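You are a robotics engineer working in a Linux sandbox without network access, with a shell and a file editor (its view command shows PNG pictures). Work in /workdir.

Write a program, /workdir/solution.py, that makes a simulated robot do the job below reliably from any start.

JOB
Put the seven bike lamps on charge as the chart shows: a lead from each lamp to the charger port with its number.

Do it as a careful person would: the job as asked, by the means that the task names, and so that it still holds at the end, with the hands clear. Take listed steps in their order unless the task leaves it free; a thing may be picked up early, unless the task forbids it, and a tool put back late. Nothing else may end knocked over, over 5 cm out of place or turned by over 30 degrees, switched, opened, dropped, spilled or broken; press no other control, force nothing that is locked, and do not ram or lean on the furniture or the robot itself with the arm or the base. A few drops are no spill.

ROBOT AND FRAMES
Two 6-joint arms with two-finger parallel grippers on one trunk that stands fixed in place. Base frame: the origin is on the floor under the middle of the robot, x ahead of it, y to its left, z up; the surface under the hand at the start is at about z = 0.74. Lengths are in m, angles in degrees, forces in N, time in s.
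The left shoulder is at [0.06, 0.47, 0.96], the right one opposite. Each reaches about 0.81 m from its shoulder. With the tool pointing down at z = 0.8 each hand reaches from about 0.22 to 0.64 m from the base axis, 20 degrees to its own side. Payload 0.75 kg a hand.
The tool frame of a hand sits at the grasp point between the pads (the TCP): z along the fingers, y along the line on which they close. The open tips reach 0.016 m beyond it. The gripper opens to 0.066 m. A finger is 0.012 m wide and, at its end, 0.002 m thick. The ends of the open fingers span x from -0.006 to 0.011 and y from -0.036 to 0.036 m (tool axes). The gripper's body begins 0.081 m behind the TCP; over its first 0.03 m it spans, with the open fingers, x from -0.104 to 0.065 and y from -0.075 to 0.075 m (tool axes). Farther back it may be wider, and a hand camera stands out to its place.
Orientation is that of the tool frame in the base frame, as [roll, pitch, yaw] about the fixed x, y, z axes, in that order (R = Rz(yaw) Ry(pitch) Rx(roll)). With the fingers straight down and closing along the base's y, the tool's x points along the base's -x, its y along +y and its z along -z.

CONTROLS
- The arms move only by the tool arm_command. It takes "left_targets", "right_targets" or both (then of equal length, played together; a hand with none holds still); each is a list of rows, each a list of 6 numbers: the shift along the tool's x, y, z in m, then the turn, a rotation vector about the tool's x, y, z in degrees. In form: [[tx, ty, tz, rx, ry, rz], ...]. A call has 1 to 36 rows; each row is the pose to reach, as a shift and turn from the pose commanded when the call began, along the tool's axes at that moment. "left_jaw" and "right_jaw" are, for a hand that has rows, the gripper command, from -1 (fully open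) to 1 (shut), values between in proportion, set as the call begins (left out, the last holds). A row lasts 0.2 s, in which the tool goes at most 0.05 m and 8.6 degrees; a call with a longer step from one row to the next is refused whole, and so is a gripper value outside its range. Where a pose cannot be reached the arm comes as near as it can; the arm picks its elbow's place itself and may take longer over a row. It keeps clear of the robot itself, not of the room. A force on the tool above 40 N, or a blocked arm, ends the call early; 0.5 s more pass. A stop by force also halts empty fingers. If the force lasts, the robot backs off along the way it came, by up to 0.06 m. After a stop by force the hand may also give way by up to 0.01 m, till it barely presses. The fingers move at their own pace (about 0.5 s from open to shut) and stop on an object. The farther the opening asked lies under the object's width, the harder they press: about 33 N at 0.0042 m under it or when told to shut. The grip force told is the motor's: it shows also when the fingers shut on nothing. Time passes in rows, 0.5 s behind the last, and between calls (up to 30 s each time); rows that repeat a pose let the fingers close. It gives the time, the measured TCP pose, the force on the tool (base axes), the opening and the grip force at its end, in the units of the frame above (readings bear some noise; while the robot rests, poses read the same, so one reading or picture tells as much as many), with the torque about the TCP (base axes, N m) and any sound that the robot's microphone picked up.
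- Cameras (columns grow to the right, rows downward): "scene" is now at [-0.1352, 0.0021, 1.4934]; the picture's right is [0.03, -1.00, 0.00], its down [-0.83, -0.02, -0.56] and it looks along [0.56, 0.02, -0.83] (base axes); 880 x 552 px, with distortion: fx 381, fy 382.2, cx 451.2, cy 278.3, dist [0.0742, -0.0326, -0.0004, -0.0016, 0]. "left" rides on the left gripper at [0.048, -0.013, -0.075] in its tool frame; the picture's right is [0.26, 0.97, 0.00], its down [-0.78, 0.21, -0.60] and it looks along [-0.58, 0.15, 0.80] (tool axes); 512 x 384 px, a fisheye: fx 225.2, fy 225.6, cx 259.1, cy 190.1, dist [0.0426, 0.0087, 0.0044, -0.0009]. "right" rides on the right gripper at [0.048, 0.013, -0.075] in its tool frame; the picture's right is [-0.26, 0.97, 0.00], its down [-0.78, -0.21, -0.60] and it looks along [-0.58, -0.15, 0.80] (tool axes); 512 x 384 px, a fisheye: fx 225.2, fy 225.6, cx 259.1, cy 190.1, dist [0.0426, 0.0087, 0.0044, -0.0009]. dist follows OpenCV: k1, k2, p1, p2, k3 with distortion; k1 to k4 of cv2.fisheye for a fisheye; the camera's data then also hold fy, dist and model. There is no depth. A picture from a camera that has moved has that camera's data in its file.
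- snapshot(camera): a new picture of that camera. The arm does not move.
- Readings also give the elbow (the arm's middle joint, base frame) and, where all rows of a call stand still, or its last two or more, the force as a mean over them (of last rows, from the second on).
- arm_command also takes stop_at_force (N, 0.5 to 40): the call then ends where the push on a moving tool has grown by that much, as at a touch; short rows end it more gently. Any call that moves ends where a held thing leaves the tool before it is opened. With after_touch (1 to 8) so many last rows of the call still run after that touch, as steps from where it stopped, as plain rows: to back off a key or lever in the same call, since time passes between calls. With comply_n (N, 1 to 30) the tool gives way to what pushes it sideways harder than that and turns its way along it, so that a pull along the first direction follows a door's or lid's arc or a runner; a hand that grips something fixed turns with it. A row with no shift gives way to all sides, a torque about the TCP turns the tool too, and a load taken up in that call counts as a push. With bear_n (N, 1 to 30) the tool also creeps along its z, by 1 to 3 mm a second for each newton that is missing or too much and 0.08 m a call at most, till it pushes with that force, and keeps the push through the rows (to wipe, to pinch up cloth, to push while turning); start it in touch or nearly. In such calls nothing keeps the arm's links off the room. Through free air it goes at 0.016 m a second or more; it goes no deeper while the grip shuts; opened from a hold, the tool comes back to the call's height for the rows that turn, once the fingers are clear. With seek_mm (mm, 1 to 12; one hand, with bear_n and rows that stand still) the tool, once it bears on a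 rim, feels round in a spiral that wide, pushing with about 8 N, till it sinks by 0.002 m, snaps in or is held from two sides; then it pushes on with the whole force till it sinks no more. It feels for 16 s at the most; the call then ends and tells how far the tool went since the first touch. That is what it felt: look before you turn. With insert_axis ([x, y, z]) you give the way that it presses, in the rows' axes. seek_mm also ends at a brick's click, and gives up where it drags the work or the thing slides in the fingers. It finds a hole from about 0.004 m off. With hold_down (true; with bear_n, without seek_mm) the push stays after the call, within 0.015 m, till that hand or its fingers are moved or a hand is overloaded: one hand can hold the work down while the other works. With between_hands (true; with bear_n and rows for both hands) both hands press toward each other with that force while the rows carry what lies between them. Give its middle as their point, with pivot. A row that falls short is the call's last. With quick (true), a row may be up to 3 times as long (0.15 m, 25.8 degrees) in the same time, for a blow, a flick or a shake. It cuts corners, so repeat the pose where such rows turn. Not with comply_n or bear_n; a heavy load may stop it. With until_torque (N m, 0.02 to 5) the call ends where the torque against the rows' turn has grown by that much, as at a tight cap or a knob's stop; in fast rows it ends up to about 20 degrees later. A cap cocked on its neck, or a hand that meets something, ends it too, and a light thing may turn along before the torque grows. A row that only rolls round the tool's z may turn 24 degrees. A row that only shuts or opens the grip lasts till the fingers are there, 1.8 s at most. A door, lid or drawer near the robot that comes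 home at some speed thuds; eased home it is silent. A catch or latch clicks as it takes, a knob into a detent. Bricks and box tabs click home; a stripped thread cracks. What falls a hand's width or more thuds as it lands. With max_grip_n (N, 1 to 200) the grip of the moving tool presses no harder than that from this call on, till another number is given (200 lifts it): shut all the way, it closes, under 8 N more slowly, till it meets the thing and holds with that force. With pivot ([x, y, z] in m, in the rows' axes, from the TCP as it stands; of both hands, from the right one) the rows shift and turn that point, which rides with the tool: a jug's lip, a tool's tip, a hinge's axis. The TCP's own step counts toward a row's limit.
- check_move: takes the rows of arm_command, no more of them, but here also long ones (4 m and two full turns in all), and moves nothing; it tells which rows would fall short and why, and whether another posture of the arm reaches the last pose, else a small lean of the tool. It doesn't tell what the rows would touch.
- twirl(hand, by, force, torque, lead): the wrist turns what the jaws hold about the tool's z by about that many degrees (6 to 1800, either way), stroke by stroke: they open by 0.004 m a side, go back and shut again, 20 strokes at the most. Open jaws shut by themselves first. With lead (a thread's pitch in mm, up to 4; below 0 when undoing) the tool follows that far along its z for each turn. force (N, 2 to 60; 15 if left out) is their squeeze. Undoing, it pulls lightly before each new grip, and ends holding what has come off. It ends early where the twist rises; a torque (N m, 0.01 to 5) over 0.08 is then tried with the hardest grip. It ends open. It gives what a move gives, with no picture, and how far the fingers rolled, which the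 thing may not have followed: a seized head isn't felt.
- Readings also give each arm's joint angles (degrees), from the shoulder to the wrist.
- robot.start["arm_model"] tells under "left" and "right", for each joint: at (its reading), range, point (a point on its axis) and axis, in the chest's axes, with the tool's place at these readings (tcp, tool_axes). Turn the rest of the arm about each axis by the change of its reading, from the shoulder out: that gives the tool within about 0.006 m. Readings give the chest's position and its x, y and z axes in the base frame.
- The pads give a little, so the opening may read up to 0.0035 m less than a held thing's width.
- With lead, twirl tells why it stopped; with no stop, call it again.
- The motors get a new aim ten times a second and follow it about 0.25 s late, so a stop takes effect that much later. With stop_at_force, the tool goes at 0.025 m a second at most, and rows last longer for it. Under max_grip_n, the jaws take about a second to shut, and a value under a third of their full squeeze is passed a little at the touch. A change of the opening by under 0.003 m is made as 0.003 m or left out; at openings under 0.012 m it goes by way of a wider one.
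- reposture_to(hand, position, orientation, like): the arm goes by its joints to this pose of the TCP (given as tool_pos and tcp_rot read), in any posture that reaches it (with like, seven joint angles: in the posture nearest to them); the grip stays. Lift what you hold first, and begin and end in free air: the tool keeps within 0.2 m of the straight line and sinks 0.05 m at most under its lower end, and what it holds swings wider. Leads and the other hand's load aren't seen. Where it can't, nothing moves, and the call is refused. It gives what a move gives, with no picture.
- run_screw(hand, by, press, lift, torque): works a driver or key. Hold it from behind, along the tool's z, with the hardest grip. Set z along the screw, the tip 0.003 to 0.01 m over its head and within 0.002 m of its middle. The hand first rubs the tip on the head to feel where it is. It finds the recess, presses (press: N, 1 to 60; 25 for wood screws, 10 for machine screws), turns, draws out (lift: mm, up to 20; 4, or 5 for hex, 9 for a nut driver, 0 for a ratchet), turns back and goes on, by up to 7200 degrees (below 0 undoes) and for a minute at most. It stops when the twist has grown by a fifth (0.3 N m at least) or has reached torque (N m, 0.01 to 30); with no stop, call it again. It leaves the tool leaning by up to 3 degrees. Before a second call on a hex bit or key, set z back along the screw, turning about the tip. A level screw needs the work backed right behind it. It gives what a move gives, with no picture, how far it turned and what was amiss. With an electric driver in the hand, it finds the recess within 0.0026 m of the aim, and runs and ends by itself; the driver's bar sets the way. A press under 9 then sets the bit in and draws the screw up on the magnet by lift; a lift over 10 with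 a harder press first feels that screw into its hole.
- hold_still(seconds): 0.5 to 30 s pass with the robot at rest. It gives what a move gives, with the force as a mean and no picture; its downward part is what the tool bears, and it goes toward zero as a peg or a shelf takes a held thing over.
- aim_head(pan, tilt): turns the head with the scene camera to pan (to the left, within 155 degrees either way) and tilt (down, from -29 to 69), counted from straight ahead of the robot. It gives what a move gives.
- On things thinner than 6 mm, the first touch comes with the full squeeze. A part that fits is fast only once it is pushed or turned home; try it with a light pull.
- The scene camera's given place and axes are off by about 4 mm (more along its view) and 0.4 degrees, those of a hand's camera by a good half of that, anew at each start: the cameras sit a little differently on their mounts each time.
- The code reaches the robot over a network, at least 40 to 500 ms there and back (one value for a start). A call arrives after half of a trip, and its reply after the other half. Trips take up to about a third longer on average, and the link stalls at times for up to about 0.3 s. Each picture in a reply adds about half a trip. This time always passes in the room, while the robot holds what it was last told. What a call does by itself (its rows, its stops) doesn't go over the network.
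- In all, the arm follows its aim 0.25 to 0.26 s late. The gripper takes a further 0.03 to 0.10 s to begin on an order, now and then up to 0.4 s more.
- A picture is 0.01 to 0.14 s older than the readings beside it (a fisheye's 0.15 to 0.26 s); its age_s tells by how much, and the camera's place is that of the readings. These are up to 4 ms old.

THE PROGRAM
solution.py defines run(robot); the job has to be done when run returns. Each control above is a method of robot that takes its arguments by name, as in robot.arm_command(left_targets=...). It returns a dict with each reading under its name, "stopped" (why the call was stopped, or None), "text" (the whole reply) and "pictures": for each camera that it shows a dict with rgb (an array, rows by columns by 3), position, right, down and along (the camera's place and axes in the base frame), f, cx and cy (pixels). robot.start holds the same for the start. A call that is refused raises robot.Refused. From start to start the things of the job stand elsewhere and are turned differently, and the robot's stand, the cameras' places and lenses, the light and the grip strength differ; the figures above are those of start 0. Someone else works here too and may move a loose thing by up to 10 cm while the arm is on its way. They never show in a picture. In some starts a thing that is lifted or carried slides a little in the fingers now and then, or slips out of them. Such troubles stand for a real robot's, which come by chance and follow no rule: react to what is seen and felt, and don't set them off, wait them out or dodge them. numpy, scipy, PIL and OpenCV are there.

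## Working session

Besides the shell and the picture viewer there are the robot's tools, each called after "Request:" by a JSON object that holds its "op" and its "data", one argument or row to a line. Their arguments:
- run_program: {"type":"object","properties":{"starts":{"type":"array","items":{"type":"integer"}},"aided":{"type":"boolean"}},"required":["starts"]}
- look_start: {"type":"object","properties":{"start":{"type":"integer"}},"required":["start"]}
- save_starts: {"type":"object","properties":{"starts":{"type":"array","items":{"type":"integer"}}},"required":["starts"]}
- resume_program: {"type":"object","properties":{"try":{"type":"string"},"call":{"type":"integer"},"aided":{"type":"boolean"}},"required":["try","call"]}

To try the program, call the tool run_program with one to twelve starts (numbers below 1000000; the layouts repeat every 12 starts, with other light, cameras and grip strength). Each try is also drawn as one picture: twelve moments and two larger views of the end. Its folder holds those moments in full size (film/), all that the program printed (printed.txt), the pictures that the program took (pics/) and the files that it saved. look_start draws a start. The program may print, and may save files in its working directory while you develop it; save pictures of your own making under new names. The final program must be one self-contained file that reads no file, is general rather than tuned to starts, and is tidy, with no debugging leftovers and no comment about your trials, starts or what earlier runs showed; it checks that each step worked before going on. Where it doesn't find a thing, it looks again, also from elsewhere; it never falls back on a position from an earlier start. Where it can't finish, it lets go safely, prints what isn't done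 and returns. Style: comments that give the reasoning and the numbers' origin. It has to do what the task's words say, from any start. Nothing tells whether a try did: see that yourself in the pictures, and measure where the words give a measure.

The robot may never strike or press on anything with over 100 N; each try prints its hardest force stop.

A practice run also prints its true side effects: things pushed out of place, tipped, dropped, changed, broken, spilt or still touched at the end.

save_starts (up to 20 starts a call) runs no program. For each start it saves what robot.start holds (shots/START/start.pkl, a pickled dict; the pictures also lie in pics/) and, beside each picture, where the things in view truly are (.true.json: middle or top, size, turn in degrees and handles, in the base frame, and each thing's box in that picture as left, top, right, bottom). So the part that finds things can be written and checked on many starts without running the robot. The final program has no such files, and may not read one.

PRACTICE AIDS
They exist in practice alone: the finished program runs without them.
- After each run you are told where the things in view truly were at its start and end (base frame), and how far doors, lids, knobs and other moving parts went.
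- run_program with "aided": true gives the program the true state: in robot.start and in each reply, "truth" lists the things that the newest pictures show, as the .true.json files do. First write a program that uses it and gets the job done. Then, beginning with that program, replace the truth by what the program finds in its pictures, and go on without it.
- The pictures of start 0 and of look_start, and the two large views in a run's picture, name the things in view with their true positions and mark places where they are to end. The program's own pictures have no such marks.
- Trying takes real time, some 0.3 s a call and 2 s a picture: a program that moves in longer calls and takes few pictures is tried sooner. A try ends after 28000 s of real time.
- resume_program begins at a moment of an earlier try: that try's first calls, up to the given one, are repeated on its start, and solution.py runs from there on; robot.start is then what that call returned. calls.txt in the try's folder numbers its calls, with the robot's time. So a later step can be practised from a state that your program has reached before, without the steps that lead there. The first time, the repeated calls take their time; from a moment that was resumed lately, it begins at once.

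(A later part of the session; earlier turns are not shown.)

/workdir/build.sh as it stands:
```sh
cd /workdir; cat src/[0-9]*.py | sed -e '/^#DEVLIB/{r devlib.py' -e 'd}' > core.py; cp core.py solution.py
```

View /tmp/a.png

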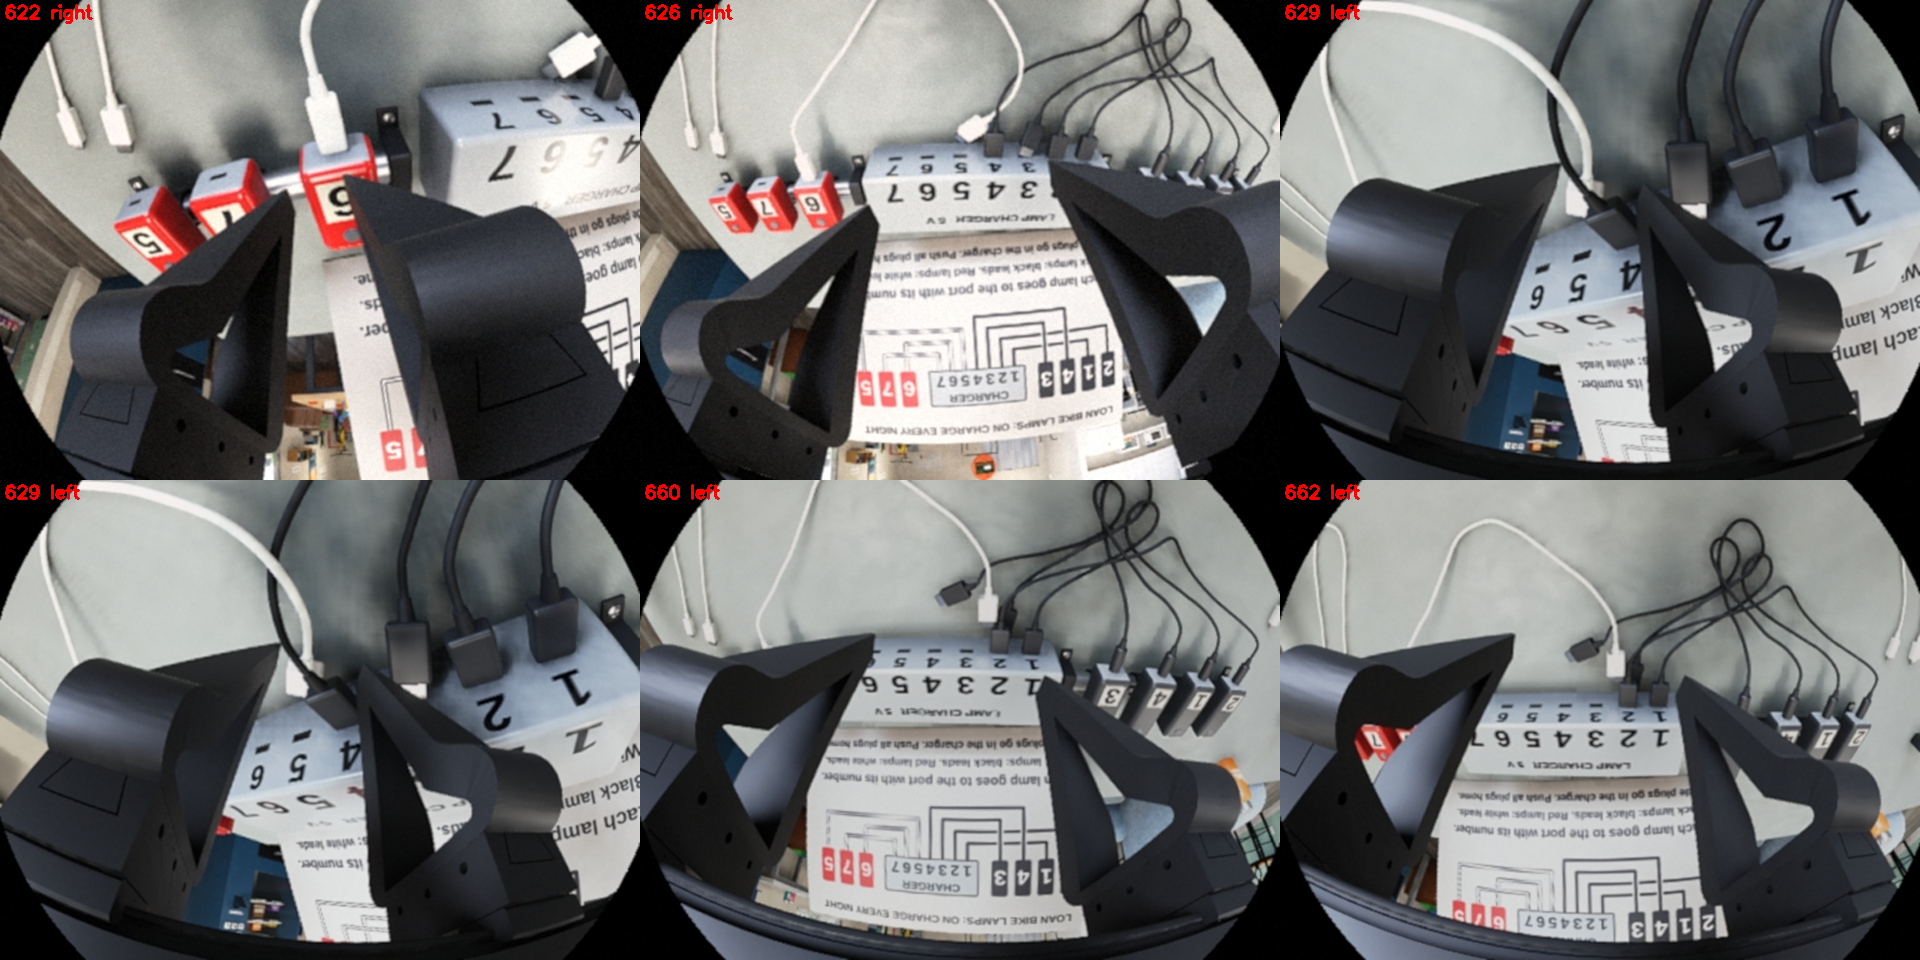

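```bash
cd /workdir; sh build.sh; cp -r src src_018; df -h /workdir | tail -1; du -sh runs
```

```text
/dev/vda        252G  6.9G   75G   9% /
5.3G	runs
```

Request:
{"op": "run_program", "data": {
  "starts": [66,67,68,69,70,71,72,73,74,75,76,77]
}}

```text
start 66: the program ran to its end; ended at 1520 s after 1002 calls; force stops 1, the hardest at 50 N; side effects: none; picture: runs/018_start66/film.png
truly, at the start (base frame, m): black charging lead middle [0.266, 0.343, 0.742]; wide flat plug middle [0.385, 0.35, 0.745], turned -97.0 degrees; round plug middle [0.38, 0.308, 0.746], turned -97.0 degrees; black charging lead middle [0.321, 0.159, 0.742]; wide flat plug middle [0.447, 0.163, 0.745], turned -87.0 degrees; round plug middle [0.426, 0.131, 0.746], turned -95.0 degrees; black charging lead middle [0.34, 0.08, 0.742]; wide flat plug middle [0.457, 0.056, 0.745], turned -108.0 degrees; round plug middle [0.442, 0.018, 0.746], turned -113.0 degrees; black charging lead middle [0.361, -0.157, 0.743]; wide flat plug middle [0.479, -0.162, 0.745], turned -99.0 degrees; round plug middle [0.472, -0.203, 0.746], turned -103.0 degrees; white charging lead middle [0.365, 0.287, 0.742]; wide flat plug middle [0.486, 0.301, 0.745], turned -115.0 degrees; small flat plug middle [0.467, 0.264, 0.744], turned -115.0 degrees; white charging lead middle [0.319, -0.108, 0.743]
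truly, at the end (base frame, m): black charging lead middle [0.426, 0.232, 0.77]; wide flat plug middle [0.504, 0.078, 0.771], turned -102.0 degrees; round plug middle [0.507, 0.37, 0.791], turned 89.0 degrees; black charging lead middle [0.419, 0.216, 0.762]; wide flat plug middle [0.504, 0.108, 0.77], turned -98.0 degrees; round plug middle [0.507, 0.31, 0.792], turned -90.0 degrees; black charging lead middle [0.411, 0.121, 0.757]; wide flat plug middle [0.506, 0.042, 0.77], turned -90.0 degrees; round plug middle [0.507, 0.19, 0.792], turned -89.0 degrees; black charging lead middle [0.388, -0.142, 0.753]; wide flat plug middle [0.342, -0.057, 0.746], turned -105.0 degrees; round plug middle [0.369, -0.032, 0.746], turned -173.0 degrees; white charging lead middle [0.343, -0.289, 0.752]; wide flat plug middle [0.232, -0.157, 0.745], turned 9.0 degrees; small flat plug middle [0.505, -0.291, 0.792], turned -88.0 degrees; white charging lead middle [0.418, -0.17, 0.762]
A lead is put off: a black wide plug would not go in
A lead is put off: a small flat plug would not go in
A lead is put off: a small flat plug would not go in
A lead is put off: a white wide plug would not go in
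time cap
Not done: lamp 4, 5, 6, 7 not on charge.
sim 1520 {'seek': False} real 7324

start 67: the program ran to its end; ended at 1084 s after 653 calls; force stops 1, the hardest at 47 N; side effects: none; picture: runs/018_start67/film.png
truly, at the start (base frame, m): black charging lead middle [0.282, 0.292, 0.742]; wide flat plug middle [0.379, 0.362, 0.745], turned -64.0 degrees; round plug middle [0.397, 0.324, 0.746], turned -64.0 degrees; black charging lead middle [0.29, 0.06, 0.742]; wide flat plug middle [0.382, 0.136, 0.745], turned -61.0 degrees; round plug middle [0.403, 0.099, 0.746], turned -61.0 degrees; black charging lead middle [0.363, 0.119, 0.744]; wide flat plug middle [0.48, 0.134, 0.745], turned -96.0 degrees; round plug middle [0.475, 0.093, 0.746], turned -96.0 degrees; black charging lead middle [0.287, -0.104, 0.744]; wide flat plug middle [0.395, -0.152, 0.746], turned -129.0 degrees; round plug middle [0.372, -0.19, 0.746], turned -123.0 degrees; white charging lead middle [0.363, 0.285, 0.744]; wide flat plug middle [0.483, 0.266, 0.745], turned -121.0 degrees; small flat plug middle [0.461, 0.23, 0.744], turned -121.0 degrees; white charging lead middle [0.354, -0.102, 0.743]
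truly, at the end (base frame, m): black charging lead middle [0.427, 0.23, 0.772]; wide flat plug middle [0.505, 0.075, 0.771], turned -95.0 degrees; round plug middle [0.507, 0.37, 0.792], turned 90.0 degrees; black charging lead middle [0.409, 0.121, 0.758]; wide flat plug middle [0.506, 0.042, 0.77], turned -91.0 degrees; round plug middle [0.506, 0.19, 0.792], turned -90.0 degrees; black charging lead middle [0.426, 0.206, 0.768]; wide flat plug middle [0.505, 0.106, 0.77], turned -90.0 degrees; round plug middle [0.507, 0.31, 0.792], turned -90.0 degrees; black charging lead middle [0.419, 0.129, 0.772]; wide flat plug middle [0.506, 0.01, 0.77], turned -90.0 degrees; round plug middle [0.507, 0.249, 0.792], turned -89.0 degrees; white charging lead middle [0.412, -0.152, 0.765]; wide flat plug middle [0.506, -0.023, 0.77], turned -87.0 degrees; small flat plug middle [0.504, -0.288, 0.792], turned -98.0 degrees; white charging lead middle [0.469, -0.043, 0.768]
A lead is put off: a white wide plug was not found again
All seven lamps are on charge.
sim 1083 {'seek': True} real 5556

start 68: the program ran to its end; ended at 1615 s after 1010 calls; force stops 3, the hardest at 40 N; side effects: none; picture: runs/018_start68/film.png
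truly, at the start (base frame, m): black charging lead middle [0.387, 0.312, 0.742]; wide flat plug middle [0.501, 0.347, 0.745], turned -83.0 degrees; round plug middle [0.506, 0.306, 0.746], turned -83.0 degrees; black charging lead middle [0.293, 0.185, 0.743]; wide flat plug middle [0.405, 0.145, 0.745], turned -118.0 degrees; round plug middle [0.384, 0.108, 0.746], turned -120.0 degrees; black charging lead middle [0.318, 0.069, 0.742]; wide flat plug middle [0.434, 0.042, 0.745], turned -113.0 degrees; round plug middle [0.418, 0.004, 0.746], turned -113.0 degrees; black charging lead middle [0.339, -0.133, 0.742]; wide flat plug middle [0.456, -0.138, 0.745], turned -101.0 degrees; round plug middle [0.45, -0.179, 0.746], turned -103.0 degrees; white charging lead middle [0.348, 0.204, 0.743]; wide flat plug middle [0.451, 0.245, 0.745], turned -87.0 degrees; small flat plug middle [0.474, 0.205, 0.744], turned -80.0 degrees; white charging lead middle [0.327, -0.068, 0.743]
truly, at the end (base frame, m): black charging lead middle [0.452, 0.224, 0.765]; wide flat plug middle [0.506, 0.074, 0.77], turned -91.0 degrees; round plug middle [0.506, 0.37, 0.791], turned -90.0 degrees; black charging lead middle [0.393, 0.034, 0.755]; wide flat plug middle [0.506, 0.106, 0.77], turned 90.0 degrees; round plug middle [0.443, -0.069, 0.749], turned 80.0 degrees; black charging lead middle [0.41, 0.121, 0.76]; wide flat plug middle [0.506, 0.042, 0.77], turned -91.0 degrees; round plug middle [0.507, 0.19, 0.791], turned -90.0 degrees; black charging lead middle [0.213, -0.138, 0.741]; wide flat plug middle [0.301, -0.146, 0.746], turned -142.0 degrees; round plug middle [0.312, -0.249, 0.746], turned -132.0 degrees; white charging lead middle [0.413, -0.157, 0.766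]; wide flat plug middle [0.506, -0.022, 0.771], turned -89.0 degrees; small flat plug middle [0.505, -0.289, 0.792], turned -94.0 degrees; white charging lead middle [0.395, -0.119, 0.759]
A lead is put off: a round plug was not found again
A lead is put off: a small flat plug was not found again
A lead is put off: a small flat plug was not found again
A lead is put off: a small flat plug would not go in
A lead is put off: a round plug was not found again
A lead is put off: a round plug was not found again
A lead is put off: a round plug would not go in
time cap
Not done: lamp 1, 4 not on charge.
sim 1614 {'seek': False} real 7308

start 69: the program ran to its end; ended at 1839 s after 1006 calls; force stops 3, the hardest at 59 N; side effects: none; picture: runs/018_start69/film.png
truly, at the start (base frame, m): black charging lead middle [0.333, 0.39, 0.742]; wide flat plug middle [0.453, 0.389, 0.745], turned -100.0 degrees; round plug middle [0.445, 0.348, 0.746], turned -100.0 degrees; black charging lead middle [0.305, 0.13, 0.742]; wide flat plug middle [0.426, 0.162, 0.745], turned -73.0 degrees; round plug middle [0.415, 0.129, 0.746], turned -82.0 degrees; black charging lead middle [0.333, 0.051, 0.742]; wide flat plug middle [0.448, 0.078, 0.745], turned -84.0 degrees; round plug middle [0.452, 0.037, 0.746], turned -88.0 degrees; black charging lead middle [0.358, -0.198, 0.742]; wide flat plug middle [0.449, -0.142, 0.745], turned -80.0 degrees; round plug middle [0.485, -0.174, 0.746], turned -73.0 degrees; white charging lead middle [0.384, 0.19, 0.742]; wide flat plug middle [0.495, 0.233, 0.745], turned -79.0 degrees; small flat plug middle [0.502, 0.191, 0.744], turned -79.0 degrees; white charging lead middle [0.283, -0.057, 0.742]
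truly, at the end (base frame, m): black charging lead middle [0.428, 0.226, 0.769]; wide flat plug middle [0.505, 0.076, 0.771], turned -95.0 degrees; round plug middle [0.507, 0.37, 0.792], turned 90.0 degrees; black charging lead middle [0.422, 0.217, 0.752]; wide flat plug middle [0.5, 0.11, 0.765], turned -100.0 degrees; round plug middle [0.506, 0.309, 0.792], turned -87.0 degrees; black charging lead middle [0.408, 0.126, 0.758]; wide flat plug middle [0.504, 0.044, 0.77], turned -96.0 degrees; round plug middle [0.507, 0.19, 0.792], turned -89.0 degrees; black charging lead middle [0.427, 0.134, 0.771]; wide flat plug middle [0.505, 0.012, 0.77], turned -95.0 degrees; round plug middle [0.507, 0.25, 0.792], turned -90.0 degrees; white charging lead middle [0.212, 0.152, 0.741]; wide flat plug middle [0.294, 0.305, 0.745], turned -43.0 degrees; small flat plug middle [0.306, 0.019, 0.745], turned -114.0 degrees; white charging lead middle [0.368, -0.101, 0.745]
A lead is put off: a small flat plug would not go in
A lead is put off: a small flat plug was not found again
A lead is put off: a small flat plug was not found again
A lead is put off: a small flat plug would not go in
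time cap
Not done: lamp 5, 6, 7 not on charge.
sim 1837 {'seek': True} real 7315

start 70: the program ran to its end; ended at 1134 s after 750 calls; force stops 2, the hardest at 40 N; side effects: none; picture: runs/018_start70/film.png
truly, at the start (base frame, m): black charging lead middle [0.308, 0.41, 0.742]; wide flat plug middle [0.419, 0.366, 0.745], turned -122.0 degrees; round plug middle [0.396, 0.33, 0.746], turned -122.0 degrees; black charging lead middle [0.323, 0.165, 0.742]; wide flat plug middle [0.44, 0.141, 0.745], turned -112.0 degrees; round plug middle [0.425, 0.102, 0.746], turned -112.0 degrees; black charging lead middle [0.283, 0.053, 0.742]; wide flat plug middle [0.41, 0.047, 0.745], turned -100.0 degrees; round plug middle [0.386, 0.018, 0.746], turned -93.0 degrees; black charging lead middle [0.311, -0.177, 0.742]; wide flat plug middle [0.426, -0.147, 0.745], turned -86.0 degrees; round plug middle [0.429, -0.189, 0.746], turned -86.0 degrees; white charging lead middle [0.349, 0.265, 0.742]; wide flat plug middle [0.465, 0.24, 0.745], turned -112.0 degrees; small flat plug middle [0.448, 0.201, 0.744], turned -112.0 degrees; white charging lead middle [0.342, -0.03, 0.742]
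truly, at the end (base frame, m): black charging lead middle [0.427, 0.227, 0.777]; wide flat plug middle [0.506, 0.075, 0.77], turned -93.0 degrees; round plug middle [0.506, 0.369, 0.792], turned 93.0 degrees; black charging lead middle [0.42, 0.21, 0.761]; wide flat plug middle [0.506, 0.106, 0.77], turned -91.0 degrees; round plug middle [0.506, 0.31, 0.791], turned -90.0 degrees; black charging lead middle [0.409, 0.128, 0.762]; wide flat plug middle [0.505, 0.042, 0.771], turned -91.0 degrees; round plug middle [0.506, 0.19, 0.792], turned -90.0 degrees; black charging lead middle [0.431, 0.131, 0.77]; wide flat plug middle [0.506, 0.01, 0.77], turned -91.0 degrees; round plug middle [0.507, 0.25, 0.792], turned -87.0 degrees; white charging lead middle [0.416, -0.151, 0.768]; wide flat plug middle [0.506, -0.022, 0.77], turned -90.0 degrees; small flat plug middle [0.505, -0.29, 0.792], turned -91.0 degrees; white charging lead middle [0.394, -0.115, 0.758]
All seven lamps are on charge.
sim 1133 {'seek': False} real 5648

start 71: the program ran to its end; ended at 1460 s after 968 calls; force stops 0; side effects: none; picture: runs/018_start71/film.png
truly, at the start (base frame, m): black charging lead middle [0.301, 0.308, 0.742]; wide flat plug middle [0.418, 0.325, 0.745], turned -92.0 degrees; round plug middle [0.417, 0.283, 0.746], turned -92.0 degrees; black charging lead middle [0.353, 0.147, 0.742]; wide flat plug middle [0.472, 0.151, 0.745], turned -98.0 degrees; round plug middle [0.466, 0.109, 0.746], turned -98.0 degrees; black charging lead middle [0.325, 0.034, 0.742]; wide flat plug middle [0.444, 0.029, 0.745], turned -102.0 degrees; round plug middle [0.435, -0.012, 0.746], turned -102.0 degrees; black charging lead middle [0.349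, -0.16, 0.743]; wide flat plug middle [0.462, -0.152, 0.745], turned -96.0 degrees; round plug middle [0.469, -0.193, 0.746], turned -98.0 degrees; white charging lead middle [0.379, 0.246, 0.742]; wide flat plug middle [0.5, 0.231, 0.745], turned -119.0 degrees; small flat plug middle [0.479, 0.194, 0.744], turned -119.0 degrees; white charging lead middle [0.307, -0.102, 0.743]
truly, at the end (base frame, m): black charging lead middle [0.419, 0.21, 0.762]; wide flat plug middle [0.506, 0.106, 0.77], turned -92.0 degrees; round plug middle [0.506, 0.31, 0.792], turned -89.0 degrees; black charging lead middle [0.407, 0.12, 0.756]; wide flat plug middle [0.506, 0.042, 0.77], turned -91.0 degrees; round plug middle [0.506, 0.19, 0.792], turned -89.0 degrees; black charging lead middle [0.392, 0.148, 0.761]; wide flat plug middle [0.506, 0.01, 0.77], turned 90.0 degrees; round plug middle [0.402, 0.337, 0.747], turned 94.0 degrees; black charging lead middle [0.367, 0.3, 0.751]; wide flat plug middle [0.39, 0.258, 0.745], turned 111.0 degrees; round plug middle [0.36, 0.19, 0.748], turned 156.0 degrees; white charging lead middle [0.376, 0.126, 0.754]; wide flat plug middle [0.504, -0.022, 0.77], turned 88.0 degrees; small flat plug middle [0.323, 0.321, 0.744], turned 172.0 degrees; white charging lead middle [0.397, -0.072, 0.758]
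A lead is put off: a small flat plug was not found again
A lead is put off: a black wide plug would not go in
A lead is put off: a small flat plug was not found again
A lead is put off: a small flat plug would not go in
A lead is put off: a round plug would not go in
time cap
Not done: lamp 2, 4, 6 not on charge.
sim 1460 {'seek': True} real 7210

start 72: the program ran to its end; ended at 1468 s after 861 calls; force stops 1, the hardest at 45 N; side effects: none; picture: runs/018_start72/film.png
truly, at the start (base frame, m): black charging lead middle [0.313, 0.258, 0.743]; wide flat plug middle [0.4, 0.34, 0.745], turned -54.0 degrees; round plug middle [0.423, 0.305, 0.746], turned -57.0 degrees; black charging lead middle [0.298, 0.153, 0.744]; wide flat plug middle [0.422, 0.128, 0.745], turned -103.0 degrees; round plug middle [0.392, 0.097, 0.746], turned -106.0 degrees; black charging lead middle [0.294, 0.06, 0.742]; wide flat plug middle [0.41, 0.033, 0.745], turned -113.0 degrees; round plug middle [0.394, -0.005, 0.746], turned -113.0 degrees; black charging lead middle [0.377, -0.213, 0.742]; wide flat plug middle [0.476, -0.162, 0.745], turned -59.0 degrees; round plug middle [0.498, -0.198, 0.746], turned -59.0 degrees; white charging lead middle [0.307, 0.195, 0.743]; wide flat plug middle [0.417, 0.219, 0.745], turned -88.0 degrees; small flat plug middle [0.43, 0.183, 0.744], turned -93.0 degrees; white charging lead middle [0.289, -0.092, 0.742]
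truly, at the end (base frame, m): black charging lead middle [0.429, 0.226, 0.767]; wide flat plug middle [0.506, 0.107, 0.77], turned -93.0 degrees; round plug middle [0.506, 0.309, 0.791], turned -89.0 degrees; black charging lead middle [0.407, 0.123, 0.756]; wide flat plug middle [0.502, 0.047, 0.768], turned -104.0 degrees; round plug middle [0.506, 0.19, 0.791], turned -90.0 degrees; black charging lead middle [0.432, 0.139, 0.765]; wide flat plug middle [0.506, 0.011, 0.77], turned -94.0 degrees; round plug middle [0.506, 0.25, 0.792], turned -89.0 degrees; black charging lead middle [0.475, 0.183, 0.788]; wide flat plug middle [0.505, 0.073, 0.771], turned -85.0 degrees; round plug middle [0.506, 0.369, 0.792], turned -85.0 degrees; white charging lead middle [0.478, -0.102, 0.782]; wide flat plug middle [0.506, -0.021, 0.77], turned -92.0 degrees; small flat plug middle [0.504, -0.284, 0.78], turned 77.0 degrees; white charging lead middle [0.393, -0.115, 0.759]
A lead is put off: a small flat plug was not found again
A lead is put off: a small flat plug would not go in
A lead is put off: a small flat plug was not found again
time cap
Not done: lamp 5, 7 not on charge.
sim 1467 {'seek': False} real 7927

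start 73: the program ran to its end; ended at 1014 s after 628 calls; force stops 0; side effects: none; picture: runs/018_start73/film.png
truly, at the start (base frame, m): black charging lead middle [0.311, 0.365, 0.743]; wide flat plug middle [0.446, 0.357, 0.745], turned -96.0 degrees; round plug middle [0.399, 0.323, 0.746], turned -90.0 degrees; black charging lead middle [0.344, 0.08, 0.742]; wide flat plug middle [0.43, 0.162, 0.745], turned -57.0 degrees; round plug middle [0.453, 0.127, 0.746], turned -57.0 degrees; black charging lead middle [0.293, -0.023, 0.743]; wide flat plug middle [0.403, 0.04, 0.745], turned -66.0 degrees; round plug middle [0.398, 0.003, 0.746], turned -62.0 degrees; black charging lead middle [0.343, -0.2, 0.742]; wide flat plug middle [0.437, -0.132, 0.745], turned -58.0 degrees; round plug middle [0.46, -0.168, 0.746], turned -58.0 degrees; white charging lead middle [0.358, 0.284, 0.742]; wide flat plug middle [0.474, 0.262, 0.745], turned -108.0 degrees; small flat plug middle [0.459, 0.224, 0.744], turned -114.0 degrees; white charging lead middle [0.328, -0.073, 0.742]
truly, at the end (base frame, m): black charging lead middle [0.428, 0.223, 0.775]; wide flat plug middle [0.506, 0.074, 0.77], turned -91.0 degrees; round plug middle [0.507, 0.37, 0.792], turned 96.0 degrees; black charging lead middle [0.421, 0.21, 0.759]; wide flat plug middle [0.506, 0.106, 0.77], turned -91.0 degrees; round plug middle [0.507, 0.31, 0.792], turned -90.0 degrees; black charging lead middle [0.411, 0.121, 0.757]; wide flat plug middle [0.506, 0.042, 0.77], turned -91.0 degrees; round plug middle [0.507, 0.19, 0.792], turned -90.0 degrees; black charging lead middle [0.421, 0.135, 0.78]; wide flat plug middle [0.506, 0.01, 0.77], turned -91.0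 degrees; round plug middle [0.507, 0.25, 0.792], turned -89.0 degrees; white charging lead middle [0.415, -0.158, 0.767]; wide flat plug middle [0.506, -0.022, 0.771], turned -90.0 degrees; small flat plug middle [0.505, -0.29, 0.792], turned -90.0 degrees; white charging lead middle [0.394, -0.114, 0.758]
A lead is put off: a white wide plug would not go in
All seven lamps are on charge.
sim 1013 {'seek': True} real 4623

start 74: the program ran to its end; ended at 872 s after 547 calls; force stops 1, the hardest at 40 N; side effects: none; picture: runs/018_start74/film.png
truly, at the start (base frame, m): black charging lead middle [0.346, 0.333, 0.742]; wide flat plug middle [0.454, 0.383, 0.745], turned -75.0 degrees; round plug middle [0.464, 0.343, 0.746], turned -75.0 degrees; black charging lead middle [0.333, 0.117, 0.742]; wide flat plug middle [0.451, 0.129, 0.745], turned -94.0 degrees; round plug middle [0.448, 0.087, 0.746], turned -94.0 degrees; black charging lead middle [0.329, -0.007, 0.742]; wide flat plug middle [0.436, 0.046, 0.745], turned -74.0 degrees; round plug middle [0.447, 0.005, 0.746], turned -74.0 degrees; black charging lead middle [0.353, -0.225, 0.743]; wide flat plug middle [0.446, -0.151, 0.745], turned -61.0 degrees; round plug middle [0.467, -0.187, 0.746], turned -61.0 degrees; white charging lead middle [0.317, 0.247, 0.742]; wide flat plug middle [0.435, 0.239, 0.745], turned -104.0 degrees; small flat plug middle [0.424, 0.198, 0.744], turned -104.0 degrees; white charging lead middle [0.353, -0.089, 0.742]
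truly, at the end (base frame, m): black charging lead middle [0.425, 0.22, 0.778]; wide flat plug middle [0.506, 0.074, 0.77], turned -91.0 degrees; round plug middle [0.506, 0.369, 0.791], turned 46.0 degrees; black charging lead middle [0.422, 0.209, 0.759]; wide flat plug middle [0.506, 0.106, 0.77], turned -92.0 degrees; round plug middle [0.505, 0.309, 0.791], turned -89.0 degrees; black charging lead middle [0.41, 0.119, 0.759]; wide flat plug middle [0.506, 0.042, 0.77], turned -90.0 degrees; round plug middle [0.507, 0.19, 0.792], turned -89.0 degrees; black charging lead middle [0.437, 0.092, 0.773]; wide flat plug middle [0.506, 0.01, 0.77], turned -90.0 degrees; round plug middle [0.506, 0.249, 0.792], turned -89.0 degrees; white charging lead middle [0.415, -0.156, 0.765]; wide flat plug middle [0.506, -0.022, 0.771], turned -90.0 degrees; small flat plug middle [0.505, -0.29, 0.792], turned -90.0 degrees; white charging lead middle [0.395, -0.111, 0.754]
All seven lamps are on charge.
sim 871 {'seek': False} real 4915

start 75: the program ran to its end; ended at 731 s after 467 calls; force stops 0; side effects: none; picture: runs/018_start75/film.png
truly, at the start (base frame, m): black charging lead middle [0.377, 0.302, 0.742]; wide flat plug middle [0.493, 0.325, 0.745], turned -89.0 degrees; round plug middle [0.495, 0.283, 0.746], turned -89.0 degrees; black charging lead middle [0.281, 0.108, 0.742]; wide flat plug middle [0.391, 0.152, 0.745], turned -78.0 degrees; round plug middle [0.4, 0.111, 0.746], turned -78.0 degrees; black charging lead middle [0.333, 0.013, 0.742]; wide flat plug middle [0.448, 0.044, 0.745], turned -85.0 degrees; round plug middle [0.452, 0.002, 0.746], turned -85.0 degrees; black charging lead middle [0.308, -0.205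, 0.742]; wide flat plug middle [0.406, -0.137, 0.745], turned -65.0 degrees; round plug middle [0.423, -0.175, 0.746], turned -65.0 degrees; white charging lead middle [0.272, 0.184, 0.742]; wide flat plug middle [0.374, 0.245, 0.745], turned -69.0 degrees; small flat plug middle [0.388, 0.205, 0.744], turned -69.0 degrees; white charging lead middle [0.335, -0.083, 0.742]
truly, at the end (base frame, m): black charging lead middle [0.43, 0.221, 0.774]; wide flat plug middle [0.506, 0.074, 0.77], turned -91.0 degrees; round plug middle [0.507, 0.37, 0.793], turned -88.0 degrees; black charging lead middle [0.421, 0.211, 0.76]; wide flat plug middle [0.506, 0.106, 0.769], turned -91.0 degrees; round plug middle [0.507, 0.31, 0.792], turned -89.0 degrees; black charging lead middle [0.412, 0.12, 0.756]; wide flat plug middle [0.506, 0.042, 0.77], turned -90.0 degrees; round plug middle [0.507, 0.19, 0.792], turned -89.0 degrees; black charging lead middle [0.421, 0.147, 0.777]; wide flat plug middle [0.506, 0.01, 0.77], turned -91.0 degrees; round plug middle [0.507, 0.25, 0.792], turned -95.0 degrees; white charging lead middle [0.415, -0.156, 0.766]; wide flat plug middle [0.506, -0.022, 0.77], turned -90.0 degrees; small flat plug middle [0.505, -0.29, 0.792], turned -91.0 degrees; white charging lead middle [0.394, -0.115, 0.758]
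All seven lamps are on charge.
sim 731 {'seek': True} real 3616

start 76: the program ran to its end; ended at 1302 s after 753 calls; force stops 0; side effects: none; picture: runs/018_start76/film.png
truly, at the start (base frame, m): black charging lead middle [0.302, 0.287, 0.743]; wide flat plug middle [0.4, 0.354, 0.745], turned -66.0 degrees; round plug middle [0.417, 0.316, 0.746], turned -69.0 degrees; black charging lead middle [0.29, 0.187, 0.744]; wide flat plug middle [0.397, 0.135, 0.745], turned -124.0 degrees; round plug middle [0.373, 0.101, 0.746], turned -125.0 degrees; black charging lead middle [0.351, 0.035, 0.742]; wide flat plug middle [0.469, 0.056, 0.745], turned -90.0 degrees; round plug middle [0.469, 0.014, 0.746], turned -90.0 degrees; black charging lead middle [0.36, -0.164, 0.744]; wide flat plug middle [0.475, -0.129, 0.745], turned -81.0 degrees; round plug middle [0.478, -0.171, 0.746], turned -81.0 degrees; white charging lead middle [0.286, 0.236, 0.745]; wide flat plug middle [0.398, 0.264, 0.745], turned -86.0 degrees; small flat plug middle [0.405, 0.224, 0.744], turned -90.0 degrees; white charging lead middle [0.297, -0.104, 0.742]
truly, at the end (base frame, m): black charging lead middle [0.433, 0.206, 0.769]; wide flat plug middle [0.506, 0.074, 0.77], turned 89.0 degrees; round plug middle [0.505, 0.369, 0.792], turned -88.0 degrees; black charging lead middle [0.422, 0.213, 0.759]; wide flat plug middle [0.506, 0.106, 0.77], turned -92.0 degrees; round plug middle [0.507, 0.31, 0.791], turned -89.0 degrees; black charging lead middle [0.411, 0.119, 0.756]; wide flat plug middle [0.506, 0.042, 0.77], turned -91.0 degrees; round plug middle [0.507, 0.19, 0.792], turned -89.0 degrees; black charging lead middle [0.435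, 0.13, 0.773]; wide flat plug middle [0.506, 0.01, 0.77], turned -91.0 degrees; round plug middle [0.507, 0.249, 0.792], turned -87.0 degrees; white charging lead middle [0.337, 0.078, 0.751]; wide flat plug middle [0.307, 0.037, 0.749], turned 7.0 degrees; small flat plug middle [0.304, -0.04, 0.747], turned 75.0 degrees; white charging lead middle [0.393, -0.113, 0.759]
A lead is put off: a small flat plug would not go in
A lead is put off: a small flat plug would not go in
A lead is put off: a small flat plug would not go in
Not done: lamp 5 not on charge.
sim 1301 {'seek': False} real 7076

start 77: the program ran to its end; ended at 1041 s after 571 calls; force stops 0; side effects: none; picture: runs/018_start77/film.png
truly, at the start (base frame, m): black charging lead middle [0.357, 0.381, 0.742]; wide flat plug middle [0.475, 0.394, 0.745], turned -94.0 degrees; round plug middle [0.472, 0.352, 0.746], turned -94.0 degrees; black charging lead middle [0.342, 0.077, 0.744]; wide flat plug middle [0.447, 0.146, 0.745], turned -67.0 degrees; round plug middle [0.451, 0.105, 0.746], turned -66.0 degrees; black charging lead middle [0.29, 0.008, 0.744]; wide flat plug middle [0.402, 0.047, 0.745], turned -83.0 degrees; round plug middle [0.41, 0.006, 0.746], turned -82.0 degrees; black charging lead middle [0.366, -0.166, 0.742]; wide flat plug middle [0.485, -0.157, 0.745], turned -96.0 degrees; round plug middle [0.48, -0.199, 0.746], turned -96.0 degrees; white charging lead middle [0.332, 0.187, 0.742]; wide flat plug middle [0.442, 0.233, 0.745], turned -77.0 degrees; small flat plug middle [0.45, 0.192, 0.744], turned -77.0 degrees; white charging lead middle [0.353, 0.01, 0.743]
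truly, at the end (base frame, m): black charging lead middle [0.411, 0.215, 0.767]; wide flat plug middle [0.506, 0.106, 0.77], turned -92.0 degrees; round plug middle [0.507, 0.31, 0.792], turned 89.0 degrees; black charging lead middle [0.474, 0.071, 0.765]; wide flat plug middle [0.506, 0.041, 0.77], turned -89.0 degrees; round plug middle [0.506, 0.189, 0.792], turned -88.0 degrees; black charging lead middle [0.452, 0.105, 0.767]; wide flat plug middle [0.504, 0.012, 0.77], turned -96.0 degrees; round plug middle [0.506, 0.249, 0.792], turned -86.0 degrees; black charging lead middle [0.433, 0.225, 0.766]; wide flat plug middle [0.506, 0.074, 0.77], turned -91.0 degrees; round plug middle [0.506, 0.37, 0.791], turned -87.0 degrees; white charging lead middle [0.416, -0.158, 0.764]; wide flat plug middle [0.506, -0.022, 0.771], turned -90.0 degrees; small flat plug middle [0.505, -0.29, 0.792], turned -91.0 degrees; white charging lead middle [0.453, -0.037, 0.762]
All seven lamps are on charge.
sim 1040 {'seek': True} real 5669
```

```bash
cd /workdir; python summ.py 018 | cut -c1-2200
```

```text
start66 vvvvvvvvvvvvvvvvvvvvv  ; room v shWw g17.0 lay v shS g11.9 lay  ; 126 R8: v g10.5 odddd rg dd!  ; 197 Bw0: v g16.7 od!  ; 231 R10: v g10.5 od!  ; 264 Bw2: v g16.7 od!  ; 298 Bw1: vv shBw g16.7 lay | v g16.7 od!  ; 353 R7: v g10.3 od!  ; 389 Bw3: v shBw g16.7 lay | v shBw g17.0 lay | v g17.0 o k o k lay | v g17.0 o k o k lay | v g18.6 TIP lay | v nohover | v nohover | v nohover PUT OFF a black wide plug would not go in  ; room v shR g10.5 lay  ; 663 Ww6: v shWw g16.7 lay | vvv g16.7 od!  ; 720 S12: v g11.9 odd rg d rg rg rg | vv g0.0 | vvvvvvvvvv shS nohover | vvvvvvvv shS g1.1 | vv shS g1.1 | vv shS g1.1 | vv shS g0.0 | vvvv shS g1.6 lay PUT OFF a small flat plug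 would not go in  ; 955 Ww5: v shWw g7.3 lay | v shWw g17.0 lay | v g16.7 od!  ; 1026 S11: v shS g11.9 lay | v shS g14.0 lay | v g7.8 TIP lay | v shS g7.8 lay | vv g7.8 TIP lay | v g7.8 TIP lay | vvv g7.8 TIP lay | vvvv g7.8 TIP lay PUT OFF a small flat plug would not go in  ; 1191 S13: v shS g11.9 lay | v shS g11.9 lay | v g11.9 od!  ; 1280 Ww4: vvvvvvv shWw SHORT g0.0 | v shWw SHORT g0.0 | v SHORT SHORT g0.0 | v shWw SHORT g0.0 | v shWw SHORT g0.0 | v SHORT SHORT g0.0 shWw SHORT g0.0 | v shWw SHORT g0.0 | v shWw SHORT g0.0 PUT OFF a white wide plug would not go in CHECK DOUBTFUL black wide 1  ; 1480 S11: v g7.8 TIP lay | v g7.8 TIP lay | END 9 sim 1520 real 7324
start67 vvvvvvvvvvvvvvvvvvvvvvvv  ; room v shWw g16.9 lay v shS g11.8 lay  ; 145 R8: vvvv g10.5 K!  ; 185 Bw0: vv g16.8 od!  ; 223 Bw2: v g16.8 od!  ; 258 R10: v g10.5 K!  ; 303 Bw1: v g16.8 od!  ; 340 R7: v g10.3 K!  ; 373 Bw3: v shBw g16.8 lay | v g16.8 od!  ; 434 R9: v shR g10.5 lay | v shR g10.4 lay | v g10.4 K!  ; 520 S11: v shS g11.8 lay | v g12.0 K!  ; 588 Ww5: vvvvvvvv shWw g1.6 lay | vvvvvvvvvvvvvvvvvvvvvv PUT OFF a white wide plug was not found again  ; 706 Ww6: v g16.8 od!  ; 742 S12: v g11.8 K!  ; 778 S13: v shS g11.8 lay | v g11.8 K!  ; 841 Ww4: v shWw g16.8 lay | thud v g16.9 odddd rg dddd rg dd! CHECK DOUBTFUL black wide 3 DOUBTFUL black wide 0  ; 992 Ww5: vv shWw g16.9 lay | v g17.0 od! CHECK DOUBTFUL black wide 0 END 14 sim 1083 real 5556
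start68 vvvvvv  ; room v shWw g16.8 lay vvvvvvvvv shS g2.2 lay  ; room vvvvvvvvvvvvvvvvvvvvvv PUT OFF a round plug was not found again  ; room vvv shS nohover vv shS g11.8 lay  ; room v shBw g16.9 lay vvv shR g10.6 lay  ; 256 Bw1: vv g16.8 od!  ; 296 R7: v g10.6 od!  ; room vv shWw g16.9 lay vvvvv shS nohover vvvvvvvvvvvvvvvvvvvvvv PUT OFF a small flat plug was not found again  ; room vvvvvvvvvvvvvvvvvvvvvv PUT OFF a small flat plug was not found again  ; room v shBw g16.8 lay thud v shR g10.6 lay  ; 549 S11: v g11.9 od!  ; 583 Ww5: v g16.9 od!  ; room v shBw g16.9 lay v shR g10.6 lay  ; 654 Ww6: v shWw g16.8 lay | v g16.9 od!  ; 708 S12: v g11.8 od!  ; 745 S13: vv shS g12.0 lay SHORT SHORT | gdegrees) NORESYNC v gdegrees) v shS g11.9 lay | v g7.8 TIP lay | v g7.9 TIP lay | v shS g7.8 TIP lay | v g7.9 TIP lay | v g7.8 TIP lay | v g7.8 TIP lay PUT OFF a small flat plug would not go in CHECK  ; room v shWw g16.8 lay v shS g11.9 lay thud  ; 988 R10: v g10.6 od!  ; 1027 Bw2: v g16.9 od!  ; 1065 R8: vvvvvvvvvvvvvvvvvvvvvv PUT OFF a round plug was not found again  ; room vvvvvvvvvvvvvvvvvvvvvv PUT OFF a round plug was not found again  ; 1212 S13: vvvv shS g11.8 lay | v shS g11.9 lay | v g11.8 od!  ; 1316 Ww4: vv shWw g1.0 | v shWw g1.0 | v g17.0 od! CHECK  ; 1420 Bw0: vvvvvv shBw g16.8 lay | v g16.8 od!  ; 1501 R8: v shR nohover | v shR g10.2 lay | vv shR nohover | vv shR nohover | vv shR nohover | vv shR nohover | vv shR nohover | vv shR nohover PUT OFF a round plug would not go in  ; 1584 Bw3: v shBw g16.9 lay | END 11 sim 1614 real 7308
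start69 vvvvvv  ; room v shWw g16.8 lay v shS g11.8 lay  ; 95 R8: v g10.6 K!  ; 137 Bw0: v g16.8 od!  ; 180 R10: v g10.6 K!  ; 228 Bw2: v g16.8 od!  ; 270 Bw1: v g16.8 od!  ; 313 R7: v g0.0 | v g10.3 K!  ; 383 Bw3: v shBw g16.8 lay | v g16.8 od!  ; 453 R9: v shR g10.6 lay | v g10.6 K!  ; 522 Ww6: v g16.8 odd!  ; 572 S12: v g11.8 k d rg d rg rg rg | vvvvvvvvvvvvvvv shS g1.2 | vv shS g0.0 | vv shS g1.4 | vvvv shS nohover | vv shS nohover | v shS nohover | vv shS nohover PUT OFF a small flat plug would not go in  ; 831 S11: vvv g11.8 k d rg d rg rg rg | vvvvvvvv nohover | vvvvvvvvvv nohover | vvvvvvvvvvvvvv nohover | vvvvvvvv nohover | vvvvvvvv nohover | vvvvvvvv nohover | vvvvvvvvvvvvvvvvvvvvvv PUT OFF a small flat plug was not found again  ; room v shWw g16.8 lay vvvvvvvvvv shS nohover vvvvvvvvvvvvvvvvvvvvvv PUT OFF a small flat plug was not found again CHECK DOUBTFUL black wide 2 DOUBTFUL black wide 0  ; room vvvvvvvvvvvvvvvvvvvvvv shS nohover vvvvvvvvvvvvvvvv shS g1.7 lay  ; 1554 S12: vvvvvvvv shS nohover | vvvvv shS g0.5 | v shS g0.5 | vvvvvvvvvvvvvvvvvvv shS nohover | vv shS nohover | vvvv shS nohover | vvvvvv shS g1.9 lay | vvvv shS g1.2 PUT OFF a small flat plug would not go in  ; 1808 S11: v shS g12.0 lay | END 9 sim 1837 real 7315
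start70 vvvvvvvvvvv  ; room v shWw g16.9 lay v shS g11.9 lay  ; 90 R8: v g10.6 odd!  ; 129 Bw0: v g16.9 od!  ; 163 R10: v g10.6 odddd rg d!  ; 227 Bw2: v g16.9 od!  ; 261 Bw1: v g16.9 od!  ; 295 R7: v g10.3 o K!  ; 349 Bw3: v shBw g16.9 lay | v g16.9 od!  ; 405 R9: v shR g10.6 lay | v g10.3 odd rg dd rg dd rg dddd rg lay | v g10.3 odd!  ; 595 S11: v g11.8 od!  ; 630 Ww5: v g16.8 od!  ; 663 Ww6: v g16.8 od!  ; 696 S12: v g11.9 od!  ; 730 S13: v shS g11.8 lay | v g11.9 od!  ; 790 Ww4: v shWw nohover | v shWw nohover | v shWw nohover | vv shWw g2.2 lay pop | CHECK DOUBTFUL black wide 2 DOUBTFUL black wide 0 vvvvvvvv shWw g1.0 | vvvvvvvvvvvv g16.8 od! CHECK DOUBTFUL black wide 0  ; 986 Bw2: v g18.1 TIP lay | pop vv g16.9 od! CHECK DOUBTFUL white wide 4 DOUBTFUL black wide 0  ; 1075 Ww4: v g16.8 od! CHECK DOUBTFUL black wide 0 END 14 sim 1133 real 5648
start71 vvvvvv  ; room v shWw g16.8 lay v shS g12.0 lay  ; 73 Bw2: v g16.8 od!  ; 105 R10: v g10.5 K!  ; room vvvvvvvvv shS g0.0 vvvvvvvvvvvvvvvvvvvvvv PUT OFF a small flat plug was not found again  ; 225 Bw0: v g16.8 od!  ; 257 R8: v g10.3 K!  ; 297 Bw1: v shBw g16.8 lay | v shBw g4.2 lay | v g16.8 TIP lay | vvvvvvvvvvvvvvvvv shBw nohover | vvv shBw nohover | vvvvvvvvvvv shBw nohover | vvvvvvvvvvv shBw nohover | vvv shBw nohover PUT OFF a black wide plug would not go in  ; room v shR g10.5 lay  ; 520 Ww6: v g16.8 oddd!  ; 567 S12: vv shS g11.8 lay | vvvv shS g12.0 lay | vvvv g12.0 K!  ; 679 S11: vvvvvvvvvvvvvvvvvvvvvv PUT OFF a small flat plug was not found again  ; room v shWw g16.8 lay vvvvvvvvvv shS g0.0 vv  ; 811 Ww4: v shWw g16.8 lay | v g16.8 SHORT od!  ; 875 S13: vv nohover | vvvv shS nohover | vv shS nohover | vv shS nohover | vv shS nohover | vv shS nohover | vv shS nohover | vv shS nohover PUT OFF a small flat plug would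 not go in CHECK  ; 991 S13: vvvvvv shS g1.9 lay | v g11.8 k o K!  ; room v shWw g18.7 TIP lay pop v shS g12.0 lay thud  ; 1150 R7: CHECK DOUBTFUL small flat 12 vv shR nohover | vv shR nohover | vvvv shR nohover | vv shR nohover | vv shR nohover | vv shR nohover | vv shR nohover | vv shR nohover PUT OFF a round plug would not go in  ; 1256 S12: v shS g12.0 lay | v g12.0 K!  ; room v shS g12.0 lay thud  ; room vvv shR nohover v shR g5.3 lay vvvv shBw g16.8 lay  ; 1398 Bw3: vv shBw g17.0 lay | v g16.8 od!  ; 1457 R9: END 9 sim 1460 real 7210
start72 vvvvvv  ; room v shWw g16.9 lay v shS g11.9 lay  ; 84 Bw2: v g16.9 od!  ; 122 R10: v g10.4 odd!  ; 167 Bw0: v nohover | vv g16.8 od!  ; 215 R8: v g10.5 od!  ; room vvvvvvvvv shWw g2.1 lay v shS g7.8 TIP lay  ; 316 R9: v g10.6 od!  ; 355 Bw3: v g16.9 od!  ; room v shWw g4.8 lay v shS g7.8 TIP lay  ; 444 Bw1: v shBw g16.9 lay | v g16.8 od!  ; 509 R7: v shR g10.4 lay | v g10.2 od!  ; 576 S11: v g11.8 od!  ; 616 Ww5: v g16.9 od!  ; 653 Ww6: v g16.9 od!  ; 691 S12: v g11.8 odd rg d rg d rg rg | vvv nohover | vvvvvvvvvvvvvvvvvvvvvv PUT OFF a small flat plug was not found again  ; 858 S13: vvvv shS g13.6 lay | v g7.8 TIP lay | v g7.8 TIP lay | v g7.8 TIP lay | v g7.8 TIP lay | v g7.8 TIP lay | v g7.8 TIP lay | v g7.8 TIP lay PUT OFF a small flat plug would not go in CHECK DOUBTFUL black wide 2 DOUBTFUL black wide 0  ; 1049 S12: vvvvvvvvvvvvvvvvvvvvvv PUT OFF a small flat plug was not found again  ; 1118 Ww4: v shWw g1.5 | v shWw g17.1 lay | v g18.8 TIP lay | v shWw g1.3 | v shWw g0.0 | v g16.9 od!  ; 1265 S13: v nohover | v nohover | v nohover | v shS g11.8 lay | v shS g12.0 lay | v g11.9 o k dddd rg rg | END 12 sim 1467 real 7927
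start73 vvvvvvvvvv  ; room v shWw g16.6 lay v shS g11.8 lay  ; 92 R8: v g10.4 K!  ; 128 Bw0: v g16.6 od!  ; 162 R10: v g10.4 K!  ; 191 Bw2: v g16.6 od!  ; 227 Bw1: v g17.0 od!  ; 263 R7: v g10.4 K!  ; 301 Bw3: v shBw g16.6 lay | v g17.0 od!  ; 359 R9: v shR g10.4 lay | v shR g10.4 lay | v g10.4 K!  ; 447 S11: v g11.8 k d!  ; 497 Ww5: v g16.6 od!  ; 530 Ww6: v g17.0 od k o k rg dd!  ; 655 S12: v g11.8 K!  ; 688 S13: v shS g11.8 lay | v g11.8 K!  ; 744 Ww4: v shWw SHORT g0.0 | v shWw SHORT g0.0 | v SHORT g0.0 | v shWw SHORT g0.0 | v shWw SHORT g0.0 | v SHORT g0.0 shWw SHORT g0.0 | v shWw SHORT g0.0 | v shWw SHORT g0.0 PUT OFF a white wide plug would not go in CHECK DOUBTFUL black wide 0  ; 920 Ww4: v SHORT g0.0 shWw g2.2 lay | v g17.0 od! CHECK DOUBTFUL black wide 0 END 14 sim 1013 real 4623
start74 vvvvvv  ; room v shWw g16.7 lay v shS g11.9 lay  ; 76 R8: v g10.6 od!  ; 111 Bw0: v g16.7 od!  ; 146 R10: v g10.6 od!  ; 181 Bw2: v g16.7 od!  ; 215 Bw3: v shBw g16.7 lay | v g16.7 od!  ; 274 R9: v shR g10.6 lay | v g10.6 od rg ddd!  ; 360 Bw1: v g16.7 od!  ; 396 R7: v shR g1.8 lay | v shR g10.8 lay | v g10.3 od!  ; 475 S11: v g11.9 od!  ; 510 Ww5: v g16.7 od!  ; 542 Ww6: vvv shWw g16.9 lay | v shWw g16.9 lay | v g16.7 od!  ; 641 S12: v shS g0.0 | v shS g0.0 | v g11.9 od!  ; 730 S13: v shS g11.9 lay | v g11.9 od!  ; 792 Ww4: v shWw g1.8 lay | v g16.7 od! CHECK DOUBTFUL black wide 0 END 14 sim 871 real 4915
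start75 vvvvvv  ; room v shWw g16.8 lay v shS g11.8 lay  ; room v shR g10.6 lay v shBw g16.8 lay  ; 108 R8: vvvv g10.6 K!  ; 144 Bw0: vvvv g16.8 od!  ; 187 R10: v g10.6 K!  ; 222 Bw2: v g16.8 od!  ; 256 Bw1: v g16.9 od!  ; 290 R7: v g10.3 K!  ; 322 Bw3: v shBw g16.8 lay | v g16.9 od!  ; 379 R9: v shR g10.6 lay | v g10.3 K!  ; 438 S11: v g11.8 K!  ; 480 Ww5: v g16.8 od!  ; 513 Ww6: v g16.9 od!  ; 548 S12: v g11.8 K!  ; 577 S13: v shS g11.9 lay | v g11.8 K!  ; 648 Ww4: v shWw g2.2 lay | v g16.8 od! CHECK DOUBTFUL black wide 0 END 14 sim 731 real 3616
start76 vvvvvv  ; room v shWw g16.8 lay v shS g11.9 lay  ; 87 R8: vvvv g10.6 od!  ; 139 Bw0: vvvv g16.8 od!  ; 190 R10: v g10.6 odd!  ; 235 Bw2: v g16.8 od!  ; 275 Bw1: v g16.8 od!  ; 318 R7: v g10.2 od!  ; 358 Bw3: v shBw g16.8 lay | v g16.8 od!  ; 425 R9: v shR g10.6 lay | v g10.6 od!  ; 495 S11: v g11.9 od!  ; 536 Ww5: v g16.8 od!  ; 574 Ww6: v shWw g4.0 lay | v g16.8 od!  ; 635 S12: v shS g11.9 lay | v shS g11.6 lay | v g11.9 od!  ; 718 S13: v shS g11.9 lay | v g7.9 TIP lay | v g7.9 TIP lay | v g7.9 TIP lay | v g7.9 TIP lay | v g7.9 TIP lay | v g7.9 TIP lay | v g7.9 TIP lay PUT OFF a small flat plug would not go in CHECK  ; 902 S13: v g7.9 TIP lay | v g7.9 TIP lay | v g7.9 TIP lay | v SHORT SHORT g7.9 TIP lay | v shS g8.9 TIP lay | thud v nohover | v shS g10.2 lay | v g7.9 TIP lay PUT OFF a small flat plug would not go in CHECK DOUBTFUL black wide 0  ; 1116 S13: v g7.9 TIP lay | v g7.9 TIP lay | v g7.9 TIP lay | v g7.9 TIP lay | v g7.9 TIP lay | v g7.9 TIP lay | v g7.9 TIP lay | v g7.9 TIP lay PUT OFF a small flat plug would not go in CHECK DOUBTFUL black wide 0 END 12 sim 1301 real 7076
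start77 vvvvvv  ; room v shWw g17.0 lay v shS g11.8 lay  ; room v shS g11.8 lay v shWw g16.6 lay  ; 133 Bw2: v g17.0 od!  ; 170 R10: v g10.4 K!  ; 212 Bw0: v g17.0 od!  ; 250 R8: v g10.4 K!  ; 290 R9: v shR g2.6 lay | v g10.4 K!  ; 347 Bw3: vv g17.0 oddd!  ; room v shS g11.8 lay thud v shWw nohover v shWw nohover v shWw nohover  ; 465 Bw1: v shBw g17.0 lay | v g16.6 od!  ; 537 R7: v shR g10.4 lay | v g10.4 K!  ; 601 S11: v g11.8 k d!  ; 657 Ww5: v shWw nohover | v shWw g17.8 TIP lay | v g0.0 | v g17.0 odd!  ; 761 Ww6: v g16.6 od!  ; 798 S12: v g11.8 K!  ; 835 S13: v shS g11.8 lay | v shS g11.8 lay | v g11.8 K!  ; 926 Ww4: v shWw g1.5 | v shWw g1.9 lay | v g17.0 od! CHECK DOUBTFUL black wide 3 DOUBTFUL black wide 0 END 14 sim 1040 real 5669
```

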